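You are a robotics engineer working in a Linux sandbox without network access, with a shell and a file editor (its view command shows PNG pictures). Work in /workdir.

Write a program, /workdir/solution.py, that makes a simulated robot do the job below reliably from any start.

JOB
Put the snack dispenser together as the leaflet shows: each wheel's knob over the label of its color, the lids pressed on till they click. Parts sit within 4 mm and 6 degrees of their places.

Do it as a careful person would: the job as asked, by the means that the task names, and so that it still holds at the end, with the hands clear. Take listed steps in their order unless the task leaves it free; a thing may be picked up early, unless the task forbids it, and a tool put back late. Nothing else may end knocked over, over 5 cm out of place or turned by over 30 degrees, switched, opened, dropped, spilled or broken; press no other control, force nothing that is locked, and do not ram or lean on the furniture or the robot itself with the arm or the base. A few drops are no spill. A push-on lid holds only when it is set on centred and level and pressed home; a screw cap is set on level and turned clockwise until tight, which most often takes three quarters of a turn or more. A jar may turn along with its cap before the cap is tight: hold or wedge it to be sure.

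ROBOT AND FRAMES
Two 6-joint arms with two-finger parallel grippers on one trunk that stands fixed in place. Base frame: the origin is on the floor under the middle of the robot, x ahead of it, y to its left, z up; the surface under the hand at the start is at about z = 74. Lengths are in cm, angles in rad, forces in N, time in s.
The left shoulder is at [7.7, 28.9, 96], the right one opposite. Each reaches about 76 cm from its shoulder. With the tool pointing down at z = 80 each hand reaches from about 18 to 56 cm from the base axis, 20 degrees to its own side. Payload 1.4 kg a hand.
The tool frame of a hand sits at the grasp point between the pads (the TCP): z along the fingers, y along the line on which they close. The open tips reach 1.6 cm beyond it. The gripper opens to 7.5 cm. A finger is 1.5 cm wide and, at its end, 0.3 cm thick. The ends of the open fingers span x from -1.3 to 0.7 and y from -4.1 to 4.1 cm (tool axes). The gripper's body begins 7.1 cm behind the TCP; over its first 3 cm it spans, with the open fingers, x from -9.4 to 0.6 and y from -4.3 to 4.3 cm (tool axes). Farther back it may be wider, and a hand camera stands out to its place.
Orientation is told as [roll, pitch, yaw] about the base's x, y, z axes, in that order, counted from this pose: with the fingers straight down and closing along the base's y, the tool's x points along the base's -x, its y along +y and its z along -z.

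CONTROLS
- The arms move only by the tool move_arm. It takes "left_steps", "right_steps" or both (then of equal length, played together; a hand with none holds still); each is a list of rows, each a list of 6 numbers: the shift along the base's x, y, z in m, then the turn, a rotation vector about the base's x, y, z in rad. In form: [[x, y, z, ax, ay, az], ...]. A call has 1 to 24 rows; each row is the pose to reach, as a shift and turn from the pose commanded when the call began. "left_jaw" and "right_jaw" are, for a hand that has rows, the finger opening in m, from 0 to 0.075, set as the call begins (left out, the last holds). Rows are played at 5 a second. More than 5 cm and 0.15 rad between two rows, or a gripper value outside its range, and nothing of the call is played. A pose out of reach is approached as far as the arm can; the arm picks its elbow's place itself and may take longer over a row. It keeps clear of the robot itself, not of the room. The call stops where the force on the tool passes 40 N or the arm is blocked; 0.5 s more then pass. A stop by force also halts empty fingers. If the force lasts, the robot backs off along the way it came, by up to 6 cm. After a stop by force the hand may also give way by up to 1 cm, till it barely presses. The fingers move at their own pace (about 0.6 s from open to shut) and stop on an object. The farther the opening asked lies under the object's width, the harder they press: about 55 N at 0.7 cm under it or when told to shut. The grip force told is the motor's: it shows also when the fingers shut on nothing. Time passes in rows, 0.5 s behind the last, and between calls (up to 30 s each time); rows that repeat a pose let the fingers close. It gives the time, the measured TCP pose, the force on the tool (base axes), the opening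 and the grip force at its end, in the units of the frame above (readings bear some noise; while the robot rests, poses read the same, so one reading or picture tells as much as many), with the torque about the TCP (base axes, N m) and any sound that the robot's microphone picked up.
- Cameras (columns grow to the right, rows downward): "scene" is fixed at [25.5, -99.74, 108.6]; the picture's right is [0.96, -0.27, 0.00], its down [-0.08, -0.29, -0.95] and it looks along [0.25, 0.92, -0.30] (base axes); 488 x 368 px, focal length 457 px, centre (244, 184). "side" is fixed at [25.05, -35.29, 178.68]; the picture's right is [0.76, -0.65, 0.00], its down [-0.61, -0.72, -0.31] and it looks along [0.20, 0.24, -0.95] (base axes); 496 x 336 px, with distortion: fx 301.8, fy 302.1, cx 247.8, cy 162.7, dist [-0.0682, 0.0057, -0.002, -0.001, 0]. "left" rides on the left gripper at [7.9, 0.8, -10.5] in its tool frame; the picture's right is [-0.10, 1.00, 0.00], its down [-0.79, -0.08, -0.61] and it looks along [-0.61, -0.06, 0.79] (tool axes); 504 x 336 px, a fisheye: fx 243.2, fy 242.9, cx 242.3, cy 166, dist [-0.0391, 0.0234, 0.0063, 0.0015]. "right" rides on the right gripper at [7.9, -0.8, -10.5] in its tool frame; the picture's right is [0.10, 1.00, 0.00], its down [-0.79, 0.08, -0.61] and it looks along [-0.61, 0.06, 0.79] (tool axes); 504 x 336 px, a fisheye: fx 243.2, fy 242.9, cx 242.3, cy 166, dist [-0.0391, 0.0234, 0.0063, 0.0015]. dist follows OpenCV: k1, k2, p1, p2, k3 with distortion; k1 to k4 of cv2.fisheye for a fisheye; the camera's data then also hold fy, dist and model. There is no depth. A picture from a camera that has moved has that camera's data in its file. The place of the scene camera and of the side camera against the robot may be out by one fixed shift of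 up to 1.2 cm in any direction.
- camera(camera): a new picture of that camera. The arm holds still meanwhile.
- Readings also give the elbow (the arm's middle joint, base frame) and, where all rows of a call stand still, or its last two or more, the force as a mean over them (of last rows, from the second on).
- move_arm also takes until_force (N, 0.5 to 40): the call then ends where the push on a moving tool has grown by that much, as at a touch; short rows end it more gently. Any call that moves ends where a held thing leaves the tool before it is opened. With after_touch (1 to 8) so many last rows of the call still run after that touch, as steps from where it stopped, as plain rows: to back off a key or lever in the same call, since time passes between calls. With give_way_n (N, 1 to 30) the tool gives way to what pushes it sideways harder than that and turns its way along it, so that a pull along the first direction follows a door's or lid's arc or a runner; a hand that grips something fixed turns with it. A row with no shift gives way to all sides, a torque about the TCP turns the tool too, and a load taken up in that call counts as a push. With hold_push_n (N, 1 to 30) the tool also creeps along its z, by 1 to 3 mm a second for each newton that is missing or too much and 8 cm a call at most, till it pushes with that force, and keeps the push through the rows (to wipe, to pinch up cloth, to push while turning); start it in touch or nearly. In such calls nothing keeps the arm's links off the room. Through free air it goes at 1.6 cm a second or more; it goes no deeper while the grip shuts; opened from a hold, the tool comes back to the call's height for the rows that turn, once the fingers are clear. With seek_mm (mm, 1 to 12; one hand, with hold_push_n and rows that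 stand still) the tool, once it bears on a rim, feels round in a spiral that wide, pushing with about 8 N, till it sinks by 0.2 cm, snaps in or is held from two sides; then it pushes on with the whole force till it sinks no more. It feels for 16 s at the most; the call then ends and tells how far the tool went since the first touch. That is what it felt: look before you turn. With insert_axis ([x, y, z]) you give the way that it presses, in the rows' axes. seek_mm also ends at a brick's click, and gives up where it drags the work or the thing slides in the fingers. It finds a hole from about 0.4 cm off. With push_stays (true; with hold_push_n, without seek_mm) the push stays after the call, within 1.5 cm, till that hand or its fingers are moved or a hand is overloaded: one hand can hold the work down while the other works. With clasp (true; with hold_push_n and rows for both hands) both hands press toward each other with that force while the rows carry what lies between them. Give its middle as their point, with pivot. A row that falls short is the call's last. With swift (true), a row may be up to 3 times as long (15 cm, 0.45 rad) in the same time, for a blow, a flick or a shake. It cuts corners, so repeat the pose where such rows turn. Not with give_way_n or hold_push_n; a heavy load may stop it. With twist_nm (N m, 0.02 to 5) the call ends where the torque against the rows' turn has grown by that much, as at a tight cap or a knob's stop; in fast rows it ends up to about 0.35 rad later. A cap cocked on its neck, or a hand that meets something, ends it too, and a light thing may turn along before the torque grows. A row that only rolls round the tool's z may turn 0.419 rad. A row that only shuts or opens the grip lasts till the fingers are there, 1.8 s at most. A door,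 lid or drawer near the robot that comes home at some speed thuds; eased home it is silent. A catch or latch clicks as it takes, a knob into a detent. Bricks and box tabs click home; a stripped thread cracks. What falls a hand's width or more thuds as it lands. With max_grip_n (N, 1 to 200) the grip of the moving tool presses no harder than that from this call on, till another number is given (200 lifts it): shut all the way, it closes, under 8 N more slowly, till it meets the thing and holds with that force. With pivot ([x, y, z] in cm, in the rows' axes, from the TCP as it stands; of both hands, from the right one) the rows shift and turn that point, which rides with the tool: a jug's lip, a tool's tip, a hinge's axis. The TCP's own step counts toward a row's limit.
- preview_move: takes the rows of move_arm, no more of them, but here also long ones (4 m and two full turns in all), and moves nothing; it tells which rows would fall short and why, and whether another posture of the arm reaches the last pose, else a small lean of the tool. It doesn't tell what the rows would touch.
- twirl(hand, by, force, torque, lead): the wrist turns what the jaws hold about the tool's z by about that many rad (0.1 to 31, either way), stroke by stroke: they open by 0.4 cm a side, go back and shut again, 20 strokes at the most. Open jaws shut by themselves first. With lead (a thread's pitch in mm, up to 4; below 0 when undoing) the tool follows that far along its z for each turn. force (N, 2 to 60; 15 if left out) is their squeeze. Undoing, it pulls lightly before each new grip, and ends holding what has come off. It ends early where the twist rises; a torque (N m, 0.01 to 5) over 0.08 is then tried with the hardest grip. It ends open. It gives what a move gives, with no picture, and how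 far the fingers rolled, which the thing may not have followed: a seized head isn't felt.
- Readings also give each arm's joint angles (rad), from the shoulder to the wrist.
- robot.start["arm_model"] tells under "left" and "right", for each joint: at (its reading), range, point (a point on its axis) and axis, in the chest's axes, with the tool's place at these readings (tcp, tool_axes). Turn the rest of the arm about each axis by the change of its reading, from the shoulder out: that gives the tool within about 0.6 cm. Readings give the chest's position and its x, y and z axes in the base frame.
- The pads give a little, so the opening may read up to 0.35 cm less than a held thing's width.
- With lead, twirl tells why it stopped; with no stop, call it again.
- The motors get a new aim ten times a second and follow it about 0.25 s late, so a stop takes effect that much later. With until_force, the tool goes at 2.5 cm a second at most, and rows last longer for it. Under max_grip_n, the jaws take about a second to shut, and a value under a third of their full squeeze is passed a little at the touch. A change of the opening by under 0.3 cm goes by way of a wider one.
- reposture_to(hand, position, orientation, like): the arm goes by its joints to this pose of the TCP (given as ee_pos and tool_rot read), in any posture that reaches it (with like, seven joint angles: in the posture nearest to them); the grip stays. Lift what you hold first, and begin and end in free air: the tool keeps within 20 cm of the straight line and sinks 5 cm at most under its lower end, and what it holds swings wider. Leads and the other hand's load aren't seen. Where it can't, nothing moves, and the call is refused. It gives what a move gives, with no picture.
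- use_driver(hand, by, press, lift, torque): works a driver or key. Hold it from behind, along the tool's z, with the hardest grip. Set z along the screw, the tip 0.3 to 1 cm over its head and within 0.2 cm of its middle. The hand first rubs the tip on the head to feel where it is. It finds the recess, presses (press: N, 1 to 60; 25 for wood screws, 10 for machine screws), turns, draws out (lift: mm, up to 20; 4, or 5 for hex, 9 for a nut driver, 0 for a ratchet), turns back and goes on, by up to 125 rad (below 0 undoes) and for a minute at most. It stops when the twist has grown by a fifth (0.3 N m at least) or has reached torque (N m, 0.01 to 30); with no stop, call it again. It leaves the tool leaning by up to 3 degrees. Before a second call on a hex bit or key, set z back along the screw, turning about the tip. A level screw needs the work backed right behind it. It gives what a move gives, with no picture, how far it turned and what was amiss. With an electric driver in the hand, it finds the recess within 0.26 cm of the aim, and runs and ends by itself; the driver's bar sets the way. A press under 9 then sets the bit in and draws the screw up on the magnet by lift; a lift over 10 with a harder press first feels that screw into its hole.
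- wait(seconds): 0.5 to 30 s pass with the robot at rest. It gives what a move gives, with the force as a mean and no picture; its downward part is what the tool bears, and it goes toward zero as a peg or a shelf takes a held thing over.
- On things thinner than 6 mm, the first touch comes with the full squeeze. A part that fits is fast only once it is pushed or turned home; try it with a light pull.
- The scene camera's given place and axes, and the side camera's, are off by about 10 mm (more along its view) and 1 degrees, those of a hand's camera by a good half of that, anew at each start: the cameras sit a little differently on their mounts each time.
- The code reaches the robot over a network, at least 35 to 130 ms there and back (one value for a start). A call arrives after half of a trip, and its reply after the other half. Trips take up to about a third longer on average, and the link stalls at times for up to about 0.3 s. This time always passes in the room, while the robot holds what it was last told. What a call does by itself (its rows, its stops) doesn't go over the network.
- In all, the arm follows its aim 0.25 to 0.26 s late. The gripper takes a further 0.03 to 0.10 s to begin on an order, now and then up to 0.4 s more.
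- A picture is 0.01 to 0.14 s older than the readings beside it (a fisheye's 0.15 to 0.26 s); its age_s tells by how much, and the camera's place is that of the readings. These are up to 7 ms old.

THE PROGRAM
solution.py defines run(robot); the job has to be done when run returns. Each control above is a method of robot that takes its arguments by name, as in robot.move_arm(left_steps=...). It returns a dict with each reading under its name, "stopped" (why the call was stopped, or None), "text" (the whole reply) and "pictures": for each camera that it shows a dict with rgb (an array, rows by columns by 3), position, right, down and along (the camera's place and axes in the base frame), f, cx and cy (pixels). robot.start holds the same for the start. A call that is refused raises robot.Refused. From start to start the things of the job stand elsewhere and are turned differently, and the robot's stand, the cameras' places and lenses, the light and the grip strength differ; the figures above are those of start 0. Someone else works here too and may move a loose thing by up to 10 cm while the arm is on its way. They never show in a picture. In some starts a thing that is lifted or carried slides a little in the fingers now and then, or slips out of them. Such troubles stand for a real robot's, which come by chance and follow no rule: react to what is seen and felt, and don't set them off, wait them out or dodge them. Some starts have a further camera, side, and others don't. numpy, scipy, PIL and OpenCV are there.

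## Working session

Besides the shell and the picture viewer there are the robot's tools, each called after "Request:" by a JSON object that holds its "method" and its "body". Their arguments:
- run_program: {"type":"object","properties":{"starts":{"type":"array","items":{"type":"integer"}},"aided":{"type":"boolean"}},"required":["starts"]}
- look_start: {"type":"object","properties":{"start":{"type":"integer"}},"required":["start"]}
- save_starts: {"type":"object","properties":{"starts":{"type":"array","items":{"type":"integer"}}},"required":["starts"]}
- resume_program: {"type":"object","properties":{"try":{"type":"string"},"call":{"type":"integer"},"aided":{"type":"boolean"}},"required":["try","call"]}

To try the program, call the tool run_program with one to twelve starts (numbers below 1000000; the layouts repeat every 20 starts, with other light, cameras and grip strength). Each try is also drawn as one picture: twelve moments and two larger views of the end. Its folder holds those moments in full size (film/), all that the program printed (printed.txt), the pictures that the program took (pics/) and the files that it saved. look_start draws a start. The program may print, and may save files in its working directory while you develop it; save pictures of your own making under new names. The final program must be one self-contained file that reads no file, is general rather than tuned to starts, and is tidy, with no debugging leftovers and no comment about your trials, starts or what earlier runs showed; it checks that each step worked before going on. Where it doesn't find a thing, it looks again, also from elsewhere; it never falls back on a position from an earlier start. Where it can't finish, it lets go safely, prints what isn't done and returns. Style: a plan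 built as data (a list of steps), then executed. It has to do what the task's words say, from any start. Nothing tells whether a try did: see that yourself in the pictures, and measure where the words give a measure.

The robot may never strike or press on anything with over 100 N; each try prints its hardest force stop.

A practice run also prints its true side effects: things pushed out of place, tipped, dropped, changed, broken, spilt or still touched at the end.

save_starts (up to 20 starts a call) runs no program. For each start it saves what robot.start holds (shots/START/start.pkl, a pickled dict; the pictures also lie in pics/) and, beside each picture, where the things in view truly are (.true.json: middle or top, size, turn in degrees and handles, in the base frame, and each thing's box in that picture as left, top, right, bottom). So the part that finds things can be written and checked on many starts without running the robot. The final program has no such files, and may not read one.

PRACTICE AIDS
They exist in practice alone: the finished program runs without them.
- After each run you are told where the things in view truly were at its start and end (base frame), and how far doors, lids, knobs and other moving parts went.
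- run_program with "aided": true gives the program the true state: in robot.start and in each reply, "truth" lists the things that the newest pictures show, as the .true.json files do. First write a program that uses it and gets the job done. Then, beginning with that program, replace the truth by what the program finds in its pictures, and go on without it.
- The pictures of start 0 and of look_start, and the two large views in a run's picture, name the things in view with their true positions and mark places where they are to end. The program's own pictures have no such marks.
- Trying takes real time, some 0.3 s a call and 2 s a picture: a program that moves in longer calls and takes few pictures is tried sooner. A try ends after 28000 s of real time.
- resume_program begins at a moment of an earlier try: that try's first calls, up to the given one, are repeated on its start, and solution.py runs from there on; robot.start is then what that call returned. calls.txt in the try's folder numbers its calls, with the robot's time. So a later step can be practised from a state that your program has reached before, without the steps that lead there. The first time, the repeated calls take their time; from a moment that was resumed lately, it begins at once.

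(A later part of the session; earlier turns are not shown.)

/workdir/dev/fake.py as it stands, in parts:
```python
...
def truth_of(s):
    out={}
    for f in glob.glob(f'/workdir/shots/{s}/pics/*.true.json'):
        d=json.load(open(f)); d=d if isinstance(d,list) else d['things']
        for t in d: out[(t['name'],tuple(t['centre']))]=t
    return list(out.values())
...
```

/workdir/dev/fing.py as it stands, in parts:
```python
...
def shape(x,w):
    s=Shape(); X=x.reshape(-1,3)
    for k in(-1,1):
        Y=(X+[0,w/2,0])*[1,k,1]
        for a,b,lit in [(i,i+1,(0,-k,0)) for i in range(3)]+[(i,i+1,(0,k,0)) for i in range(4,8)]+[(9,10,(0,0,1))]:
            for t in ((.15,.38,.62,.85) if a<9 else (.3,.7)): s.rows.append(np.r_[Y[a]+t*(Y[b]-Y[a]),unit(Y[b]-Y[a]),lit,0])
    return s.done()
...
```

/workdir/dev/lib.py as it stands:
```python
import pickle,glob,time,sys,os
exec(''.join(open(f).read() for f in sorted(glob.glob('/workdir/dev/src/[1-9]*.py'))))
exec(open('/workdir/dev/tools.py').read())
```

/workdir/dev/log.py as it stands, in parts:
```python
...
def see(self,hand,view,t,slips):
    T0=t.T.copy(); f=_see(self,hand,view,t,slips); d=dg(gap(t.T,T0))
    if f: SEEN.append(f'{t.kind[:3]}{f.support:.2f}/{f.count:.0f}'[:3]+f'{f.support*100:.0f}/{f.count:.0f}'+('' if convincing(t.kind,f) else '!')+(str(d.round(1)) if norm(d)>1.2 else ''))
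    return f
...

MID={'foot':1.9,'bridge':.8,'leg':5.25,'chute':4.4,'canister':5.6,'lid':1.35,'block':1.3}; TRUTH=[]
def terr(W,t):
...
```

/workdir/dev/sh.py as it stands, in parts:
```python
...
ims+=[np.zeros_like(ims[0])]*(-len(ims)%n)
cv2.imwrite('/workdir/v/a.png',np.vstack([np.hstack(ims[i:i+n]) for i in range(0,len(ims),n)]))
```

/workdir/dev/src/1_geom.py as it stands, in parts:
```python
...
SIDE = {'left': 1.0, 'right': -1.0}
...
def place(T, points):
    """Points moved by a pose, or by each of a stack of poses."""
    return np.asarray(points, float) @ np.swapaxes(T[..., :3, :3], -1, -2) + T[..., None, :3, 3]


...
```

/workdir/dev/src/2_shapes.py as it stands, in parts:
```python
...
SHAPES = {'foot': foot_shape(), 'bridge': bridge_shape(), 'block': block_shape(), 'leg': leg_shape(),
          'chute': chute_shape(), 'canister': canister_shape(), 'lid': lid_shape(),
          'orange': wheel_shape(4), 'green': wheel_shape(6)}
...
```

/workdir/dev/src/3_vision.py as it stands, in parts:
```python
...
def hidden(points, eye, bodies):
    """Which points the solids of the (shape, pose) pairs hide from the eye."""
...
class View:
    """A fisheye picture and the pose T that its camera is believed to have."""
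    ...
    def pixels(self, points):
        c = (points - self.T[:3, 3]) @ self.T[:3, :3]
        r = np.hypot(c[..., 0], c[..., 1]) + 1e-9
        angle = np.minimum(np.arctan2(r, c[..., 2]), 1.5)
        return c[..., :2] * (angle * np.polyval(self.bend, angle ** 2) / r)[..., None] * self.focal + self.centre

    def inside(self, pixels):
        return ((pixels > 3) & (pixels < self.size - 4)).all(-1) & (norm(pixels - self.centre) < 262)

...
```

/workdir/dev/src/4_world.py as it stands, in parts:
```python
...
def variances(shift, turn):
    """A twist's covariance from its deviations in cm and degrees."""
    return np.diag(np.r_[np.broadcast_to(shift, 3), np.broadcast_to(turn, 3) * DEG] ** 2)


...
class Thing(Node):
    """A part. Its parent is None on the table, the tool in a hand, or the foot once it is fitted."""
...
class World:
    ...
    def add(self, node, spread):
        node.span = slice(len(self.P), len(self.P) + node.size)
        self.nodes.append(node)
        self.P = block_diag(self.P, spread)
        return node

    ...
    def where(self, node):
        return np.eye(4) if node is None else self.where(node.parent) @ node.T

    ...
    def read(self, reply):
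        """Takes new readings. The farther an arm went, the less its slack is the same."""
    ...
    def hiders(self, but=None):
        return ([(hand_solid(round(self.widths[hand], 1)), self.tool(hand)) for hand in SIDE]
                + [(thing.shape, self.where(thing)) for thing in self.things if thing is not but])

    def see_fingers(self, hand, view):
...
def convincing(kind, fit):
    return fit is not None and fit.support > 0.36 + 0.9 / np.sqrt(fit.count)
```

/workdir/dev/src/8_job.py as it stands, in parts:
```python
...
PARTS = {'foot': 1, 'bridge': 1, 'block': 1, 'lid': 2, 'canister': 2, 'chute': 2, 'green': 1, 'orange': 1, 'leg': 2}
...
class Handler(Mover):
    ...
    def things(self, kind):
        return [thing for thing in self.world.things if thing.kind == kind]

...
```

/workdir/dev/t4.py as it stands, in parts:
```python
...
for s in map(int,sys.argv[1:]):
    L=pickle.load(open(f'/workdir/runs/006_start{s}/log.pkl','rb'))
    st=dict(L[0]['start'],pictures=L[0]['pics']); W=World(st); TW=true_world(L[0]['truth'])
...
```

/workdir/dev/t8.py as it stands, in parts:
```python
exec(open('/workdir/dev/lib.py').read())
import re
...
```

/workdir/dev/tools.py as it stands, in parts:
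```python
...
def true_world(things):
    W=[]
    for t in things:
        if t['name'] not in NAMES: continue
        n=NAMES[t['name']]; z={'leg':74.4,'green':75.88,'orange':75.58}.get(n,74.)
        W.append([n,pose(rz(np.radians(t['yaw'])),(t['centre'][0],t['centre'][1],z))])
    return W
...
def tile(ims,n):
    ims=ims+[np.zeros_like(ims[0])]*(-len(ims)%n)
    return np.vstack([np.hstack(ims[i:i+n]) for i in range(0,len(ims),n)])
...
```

View /workdir/runs/022_start101/film.png

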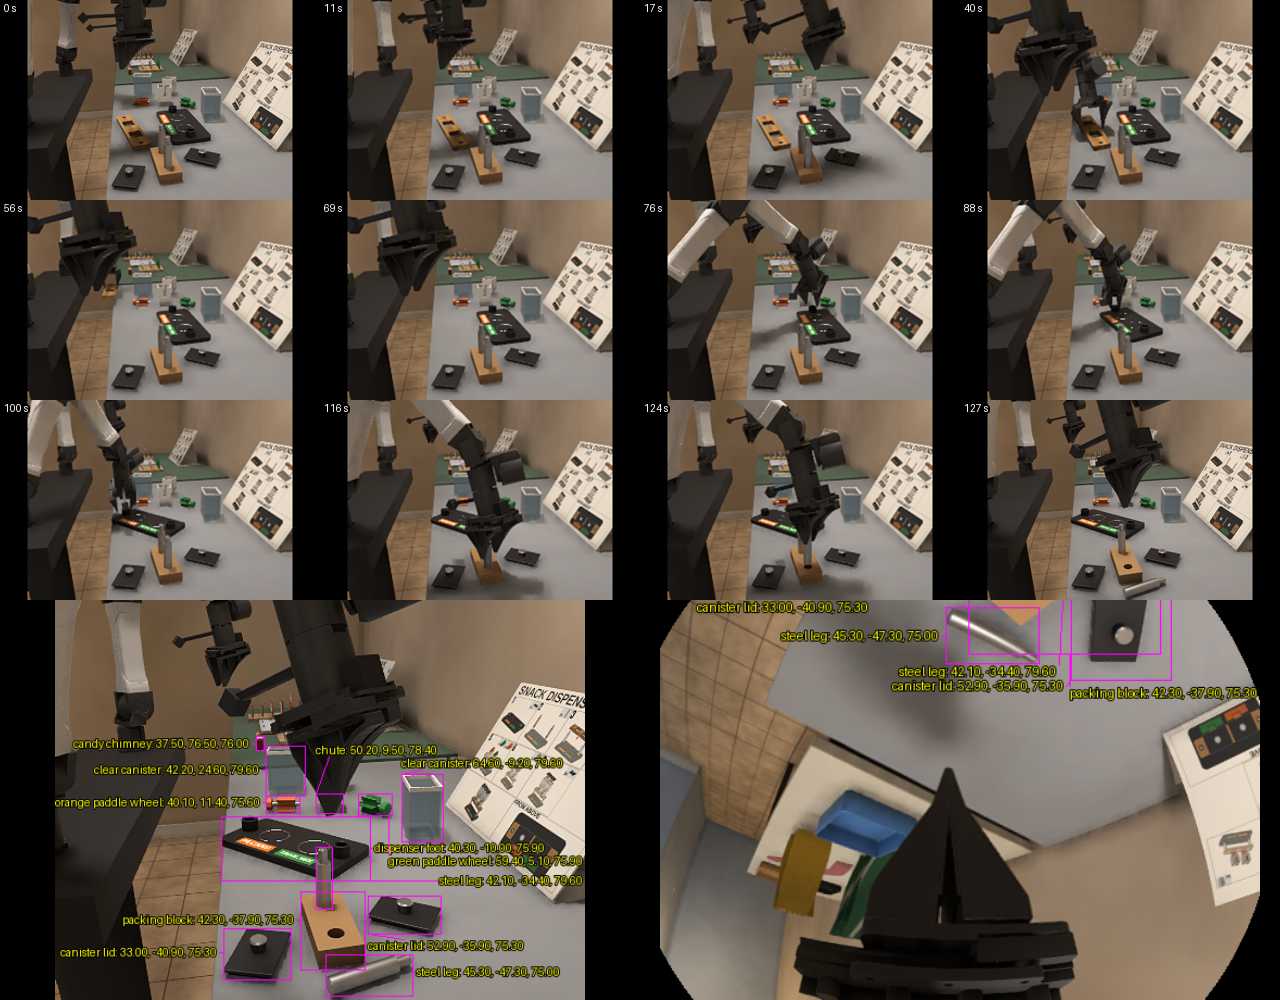

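```bash
cd /workdir && cat > /tmp/v.py <<'E'
exec(open('/workdir/dev/lib.py').read())
ims=[]
for s,ks in ((1,(1,2,3)),(6,(6,7,8)),(12,(1,3,7)),(16,(2,6,9))):
    L=pickle.load(open(f'/workdir/runs/006_start{s}/log.pkl','rb'))
    for k in ks:
        im=np.ascontiguousarray(L[k]['pic']['rgb'][::-1,::-1,::-1]); cv2.putText(im,f'{s}/{k} {L[k]["cam"]}',(5,15),0,.5,(0,255,255),1); ims.append(im)
cv2.imwrite('/workdir/v/a.png',tile(ims,3))
print([(l['cam'],np.round(l['r'][l['cam']+'_ee_pos']).tolist()) for l in L[1:]])
E
python3 /tmp/v.py
```

```text
[('left', [33.0, 33.0, 102.0]), ('right', [37.0, -13.0, 102.0]), ('left', [37.0, 13.0, 102.0]), ('right', [33.0, -33.0, 102.0]), ('left', [47.0, 36.0, 100.0]), ('right', [47.0, -15.0, 99.0]), ('left', [47.0, 15.0, 99.0]), ('right', [47.0, -36.0, 100.0]), ('left', [30.0, 45.0, 100.0]), ('right', [30.0, -45.0, 100.0])]
```

View /workdir/v/a.png

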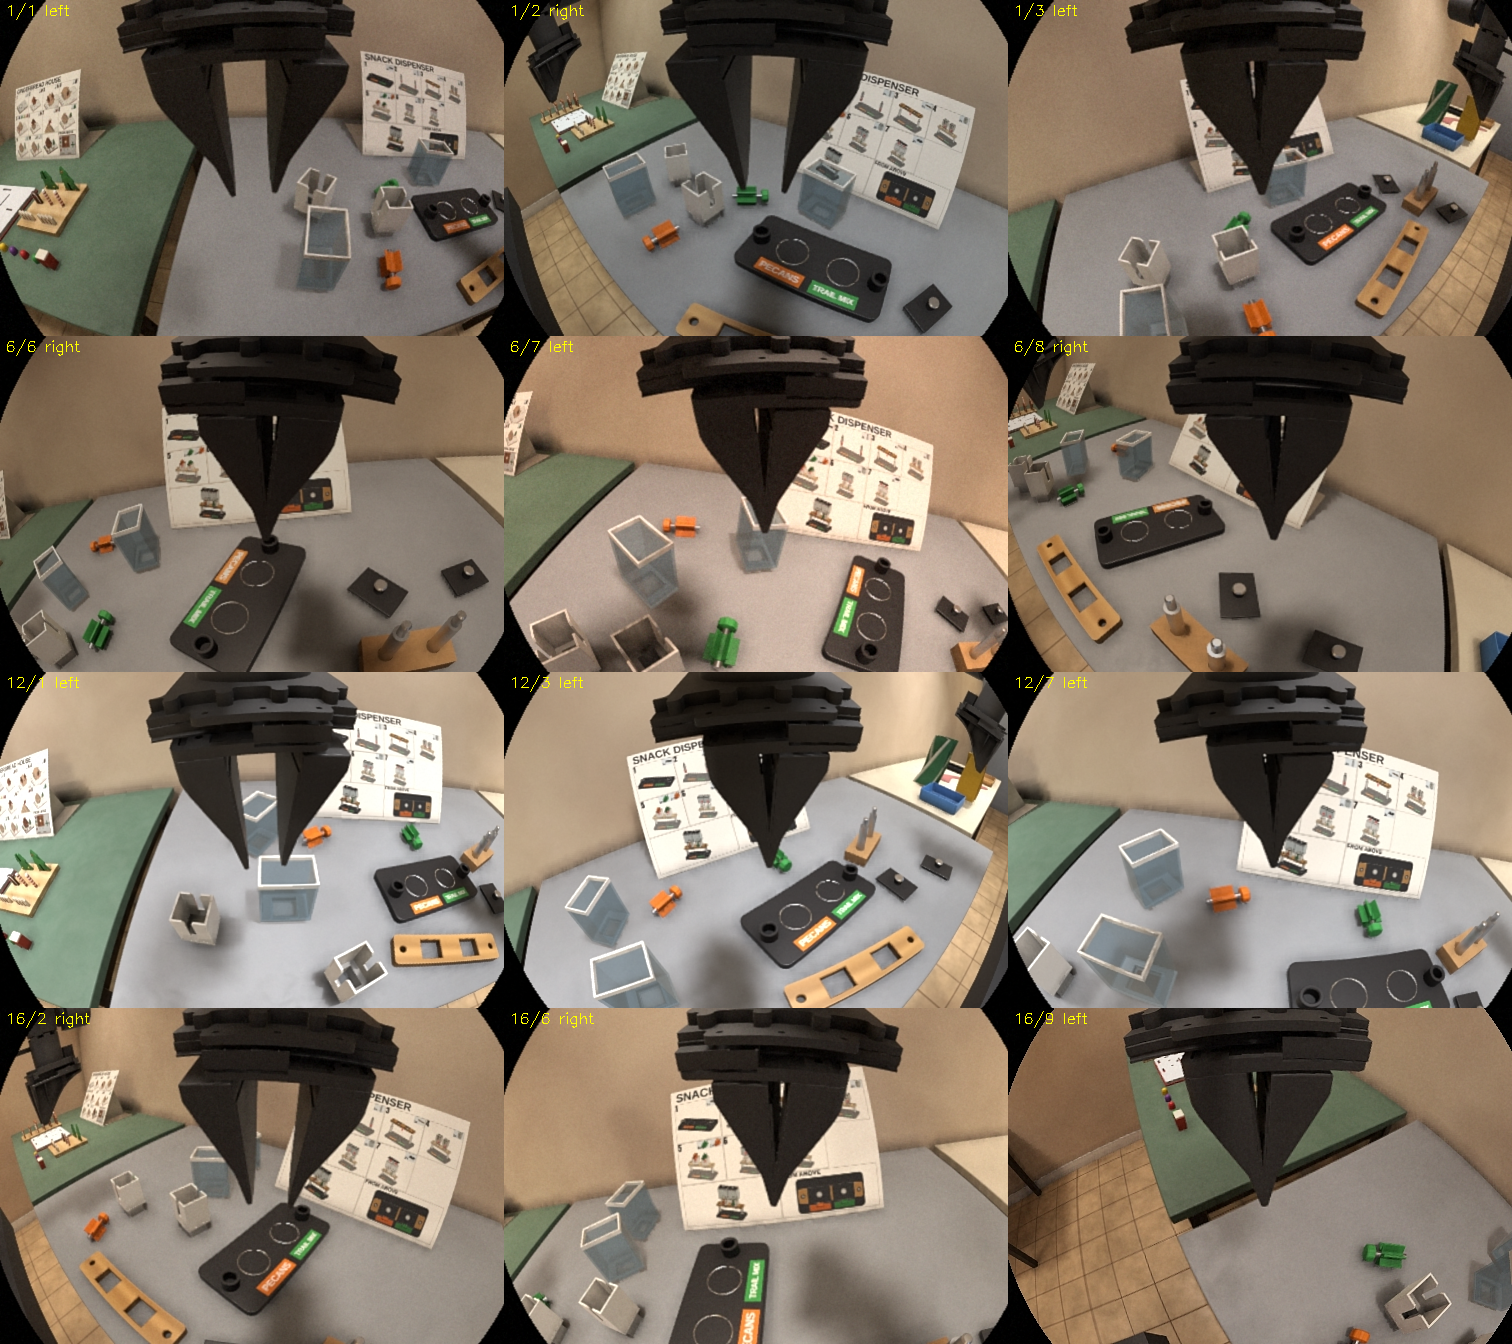

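```bash
cd /workdir && cat > dev/c1.py <<'E'
exec(open('/workdir/dev/lib.py').read())
# cache: fitted worlds for the overview pictures
out={}
for s in (0,1,2,4,6,8,11,12,14,15,16,18):
    L=pickle.load(open(f'/workdir/runs/006_start{s}/log.pkl','rb'))
    st=dict(L[0]['start'],pictures=L[0]['pics']); W=World(st); TW=true_world(L[0]['truth'])
    for n,T in TW: t=W.add(Thing(n,T),variances((.1,.1,.01),(.1,.1,.7))); W.things.append(t)
    seq=[(h,st['pictures'][h],st) for h in SIDE]+[(l['cam'],l['pic'],l['r']) for l in L[1:]]
    rng=np.random.default_rng(0); rows=[]
    for h,pic,r in seq:
        W.read(r); v=View(pic); W.see_fingers(h,v); ok=[]
        for t in sorted(W.things,key=lambda t:list(PARTS).index(t.kind)):
            f=W.see(h,v,t,[W.NUDGED*.2])
            if convincing(t.kind,f): ok.append(t)
        v.T=W.where(W.arms[h].camera); eye=v.T[:3,3]; sm=cv2.GaussianBlur(v.rgb,(0,0),1.)
        def samp(P,hid):
            P=P[v.inside(v.pixels(P))]; P=P[~hidden(P,eye,hid)]; px=v.pixels(P).round().astype(int); return sm[px[:,1],px[:,0]]
        can=[(SHAPES['chute'],W.where(t)) for t in W.things if t.kind=='canister']
        tab=samp(np.c_[rng.uniform([32,-48],[62,48],(1500,2)),np.full(1500,74.)],W.hiders()+can); d={'table':tab}
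        for t in ok:
            B=t.shape.boxes; P=np.vstack([b.mean(1)+rng.uniform(-.4,.4,(150//len(B),3))*np.ptp(b,axis=1) for b in B])
            d[t.kind]=np.vstack([d.get(t.kind,np.zeros((0,3))),samp(place(W.where(t),P),W.hiders(t))])
        rows.append((h,d))
    out[s]=rows
pickle.dump(out,open('/tmp/col.pkl','wb'))
E
python3 dev/c1.py; cat > /tmp/c2.py <<'E'
import pickle,numpy as np,cv2
np.set_printoptions(precision=2,suppress=True,linewidth=170)
D=pickle.load(open('/tmp/col.pkl','rb'))
def feat(c):
    L=np.log(c+8); return np.c_[L.mean(1),L[:,0]-L[:,2],L[:,1]-(L[:,0]+L[:,2])/2]
A={}
for s,rows in D.items():
    for hh in ('left','right'):
        refs=np.array([np.median(feat(d['table']),0) for h,d in rows if h==hh]); ref=np.median(refs,0); print(s,hh,ref,refs.std(0))
        for h,d in rows:
            if h==hh:
                for k,c in d.items(): A.setdefault(k,[]).append(feat(c)-ref)
ims=[]
for k,v in A.items():
    v=np.vstack(v); print(k,*[np.percentile(v[:,i],[5,25,50,75,95]) for i in range(3)])
    two=[]
    for (i,j,rg) in ((0,1,[[-1.6,.8],[-.6,1.6]]),(2,1,[[-.4,.9],[-.6,1.6]])):
        H=np.histogram2d(v[:,i],v[:,j],150,rg)[0]; im=cv2.applyColorMap((255*(H/H.max())**.35).astype(np.uint8),cv2.COLORMAP_TURBO)
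        y0=int(-rg[0][0]/(rg[0][1]-rg[0][0])*150); x0=int(.6/2.2*150); im[y0,:]=255; im[:,x0]=255; cv2.putText(im,k,(60,140),0,.5,(255,255,255),1); two.append(im)
    ims.append(np.vstack(two))
cv2.imwrite('/workdir/v/a.png',np.hstack(ims))
E
python3 /tmp/c2.py
```

```text
0 left [4.9  0.07 0.02] [0.04 0.   0.  ]
0 right [4.95 0.08 0.01] [0.04 0.   0.  ]
1 left [ 4.93  0.08 -0.01] [0.05 0.   0.  ]
1 right [ 4.82 -0.01  0.  ] [0.06 0.   0.  ]
2 left [4.93 0.12 0.05] [0.04 0.   0.  ]
2 right [4.97 0.14 0.03] [0.04 0.   0.  ]
4 left [5.04 0.09 0.01] [0.04 0.   0.  ]
4 right [ 5.08  0.1  -0.01] [0.06 0.   0.  ]
6 left [ 5.17  0.2  -0.02] [0.02 0.   0.  ]
6 right [4.87 0.16 0.  ] [0.05 0.   0.  ]
8 left [ 5.05  0.02 -0.01] [0.04 0.   0.  ]
8 right [ 5.02  0.03 -0.01] [0.02 0.   0.  ]
11 left [ 4.92  0.17 -0.01] [0.07 0.01 0.  ]
11 right [5.08 0.11 0.  ] [0.03 0.01 0.  ]
12 left [ 5.23  0.   -0.01] [0.06 0.   0.  ]
12 right [ 5.07 -0.06 -0.01] [0.09 0.   0.  ]
14 left [4.86 0.12 0.02] [0.03 0.01 0.  ]
14 right [4.9  0.14 0.02] [0.03 0.   0.  ]
15 left [ 4.99  0.2  -0.01] [0.06 0.   0.  ]
15 right [ 4.95  0.08 -0.01] [0.05 0.   0.  ]
16 left [ 4.96  0.12 -0.01] [0.04 0.   0.  ]
16 right [5.06 0.13 0.  ] [0.03 0.01 0.  ]
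18 left [5.02 0.12 0.01] [0.05 0.   0.  ]
18 right [ 4.92  0.08 -0.03] [0.08 0.   0.  ]
table [-0.54 -0.14 -0.01  0.05  0.13] [-0.02 -0.01 -0.    0.01  0.08] [-0.01 -0.   -0.    0.    0.01]
foot [-2.28 -1.75 -1.32 -0.99 -0.53] [0.01 0.04 0.06 0.1  0.23] [-0.04 -0.02 -0.01 -0.    0.04]
bridge [-1.2  -0.45 -0.21 -0.1   0.02] [-0.01  0.3   0.62  0.69  0.79] [-0.01  0.01  0.07  0.09  0.1 ]
block [-0.88 -0.46 -0.21 -0.13 -0.05] [0.54 0.58 0.6  0.62 0.7 ] [0.03 0.04 0.05 0.05 0.06]
lid [-1.41 -1.07 -0.86 -0.27  0.13] [-0.    0.05  0.08  0.11  0.17] [-0.02 -0.01 -0.    0.    0.01]
canister [-0.55 -0.42 -0.33 -0.2   0.1 ] [-0.18 -0.14 -0.1  -0.02  0.06] [0.01 0.02 0.02 0.03 0.04]
chute [-0.75 -0.36 -0.16 -0.04  0.13] [0.04 0.07 0.1  0.12 0.16] [-0.    0.    0.01  0.01  0.02]
green [-1.47 -1.05 -0.8  -0.59 -0.3 ] [-0.11 -0.08 -0.06 -0.03  0.03] [0.2  0.52 0.61 0.67 0.76]
orange [-1.14 -0.75 -0.49 -0.32 -0.13] [0.54 1.13 1.34 1.53 1.74] [-0.04  0.02  0.07  0.13  0.2 ]
leg [-0.67 -0.46 -0.36 -0.25 -0.06] [0.02 0.06 0.11 0.23 0.55] [-0.01 -0.   -0.    0.01  0.03]
```

View /workdir/v/a.png

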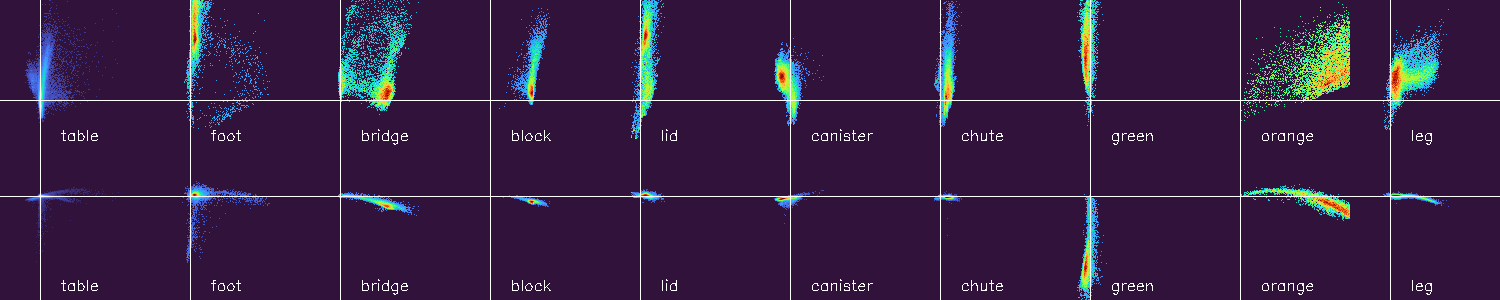

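```bash
cd /workdir && cat > /tmp/v.py <<'E'
exec(open('/workdir/dev/lib.py').read())
ims=[]
for s,ks in ((1,(1,2)),(6,(7,8)),(12,(1,)),(16,(2,))):
    L=pickle.load(open(f'/workdir/runs/006_start{s}/log.pkl','rb'))
    for k in ks:
        v=View(L[k]['pic']); F=np.log(v.rgb+8); F=np.dstack([F.mean(2),F[...,0]-F[...,2],F[...,1]-(F[...,0]+F[...,2])/2]); F[...,1:]=cv2.GaussianBlur(F[...,1:],(0,0),1.2)
        P=np.c_[np.random.uniform([32,-48],[62,48],(1500,2)),np.full(1500,74.)]; px=v.pixels(P); px=px[v.inside(px)].astype(int); F=F-np.median(F[px[:,1],px[:,0]],0)
        w=F[...,1]+.12*np.minimum(F[...,0],0)
        ims+= [np.ascontiguousarray(L[k]['pic']['rgb'][::-1,::-1,::-1]), cv2.applyColorMap((128+w*700).clip(0,255).astype(np.uint8)[::-1,::-1].copy(),cv2.COLORMAP_TURBO)]
cv2.imwrite('/workdir/v/a.png',cv2.resize(tile(ims,4),None,fx=.85,fy=.85,interpolation=cv2.INTER_AREA))
E
python3 /tmp/v.py
```

```text
(no output)
```

View /workdir/v/a.png

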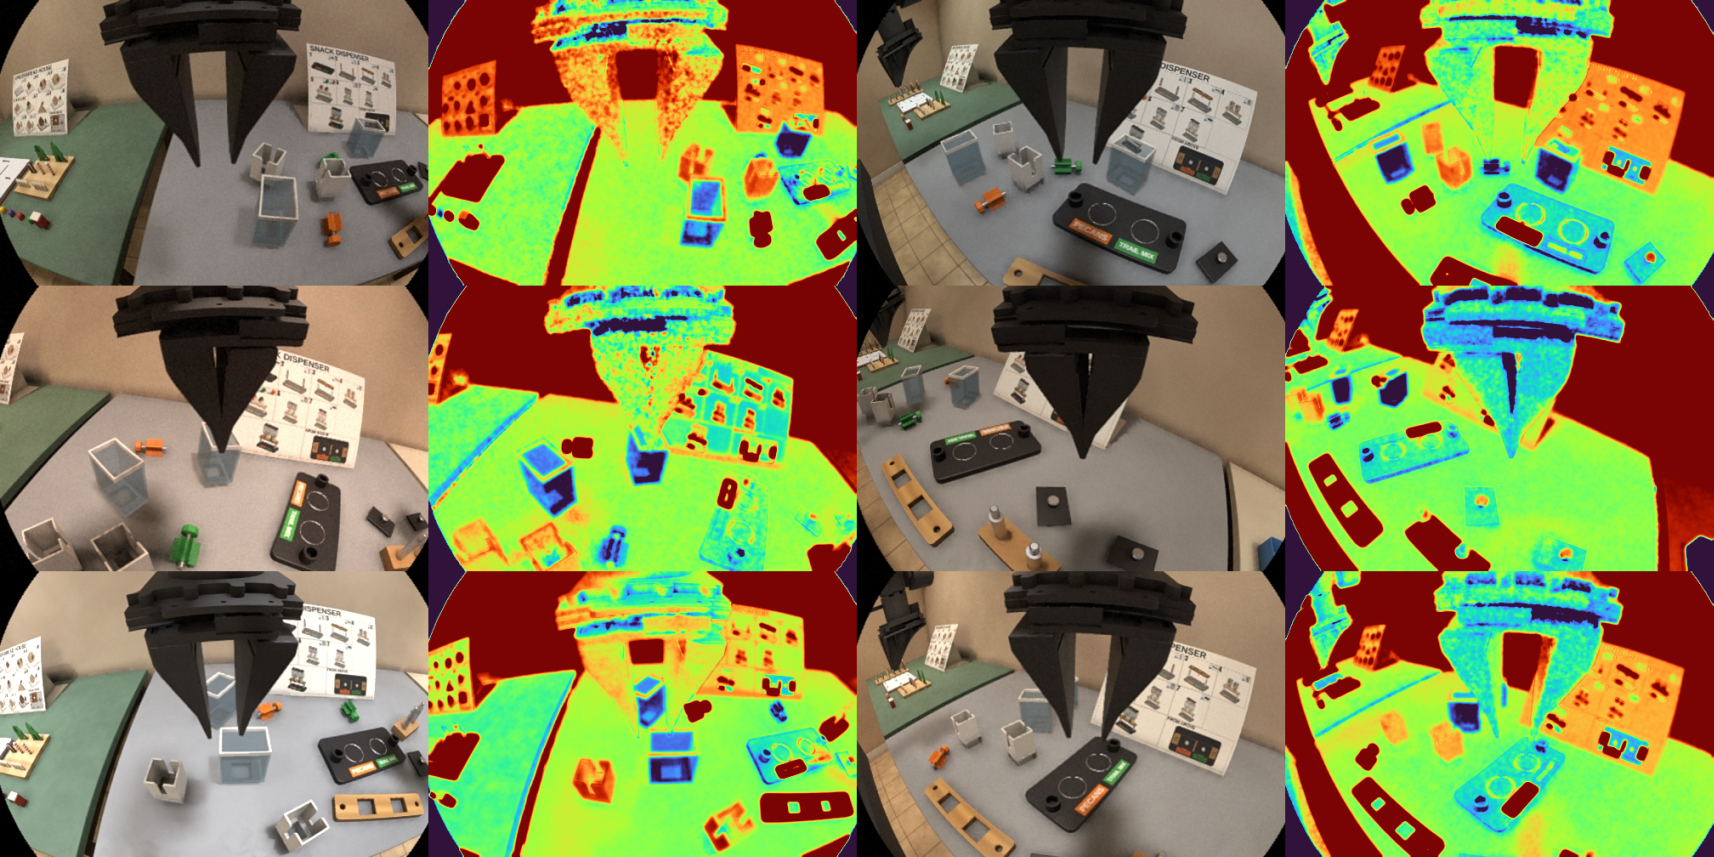

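```bash
cd /workdir && cat > /tmp/v.py <<'E'
__name__='x'; exec(open('/workdir/dev/fake.py').read())
for s in range(20):
    T=truth_of(s); L=[t for t in T if t['name']=='leaflet']; print(s,[(t['centre'],t['size'],t['yaw'],t['tilt']) for t in L])
ims=[]
for s in (3,7,9,12):
    st=pickle.load(open(f'/workdir/shots/{s}/start.pkl','rb')); im=st['pictures']['scene']['rgb'][40:280,230:,::-1]; ims.append(cv2.resize(im,None,fx=1.4,fy=1.4))
cv2.imwrite('/workdir/v/a.png',np.hstack([i[:330,:355] for i in ims]))
E
python3 /tmp/v.py
```

```text
0 []
1 []
2 []
3 [([75.9, -4.9, 87.3], [42.0, 19.3, 26.5], -86.0, 0)]
4 []
5 []
6 []
7 []
8 []
9 []
10 []
11 []
12 []
13 []
14 []
15 []
16 []
17 []
18 []
19 []
```

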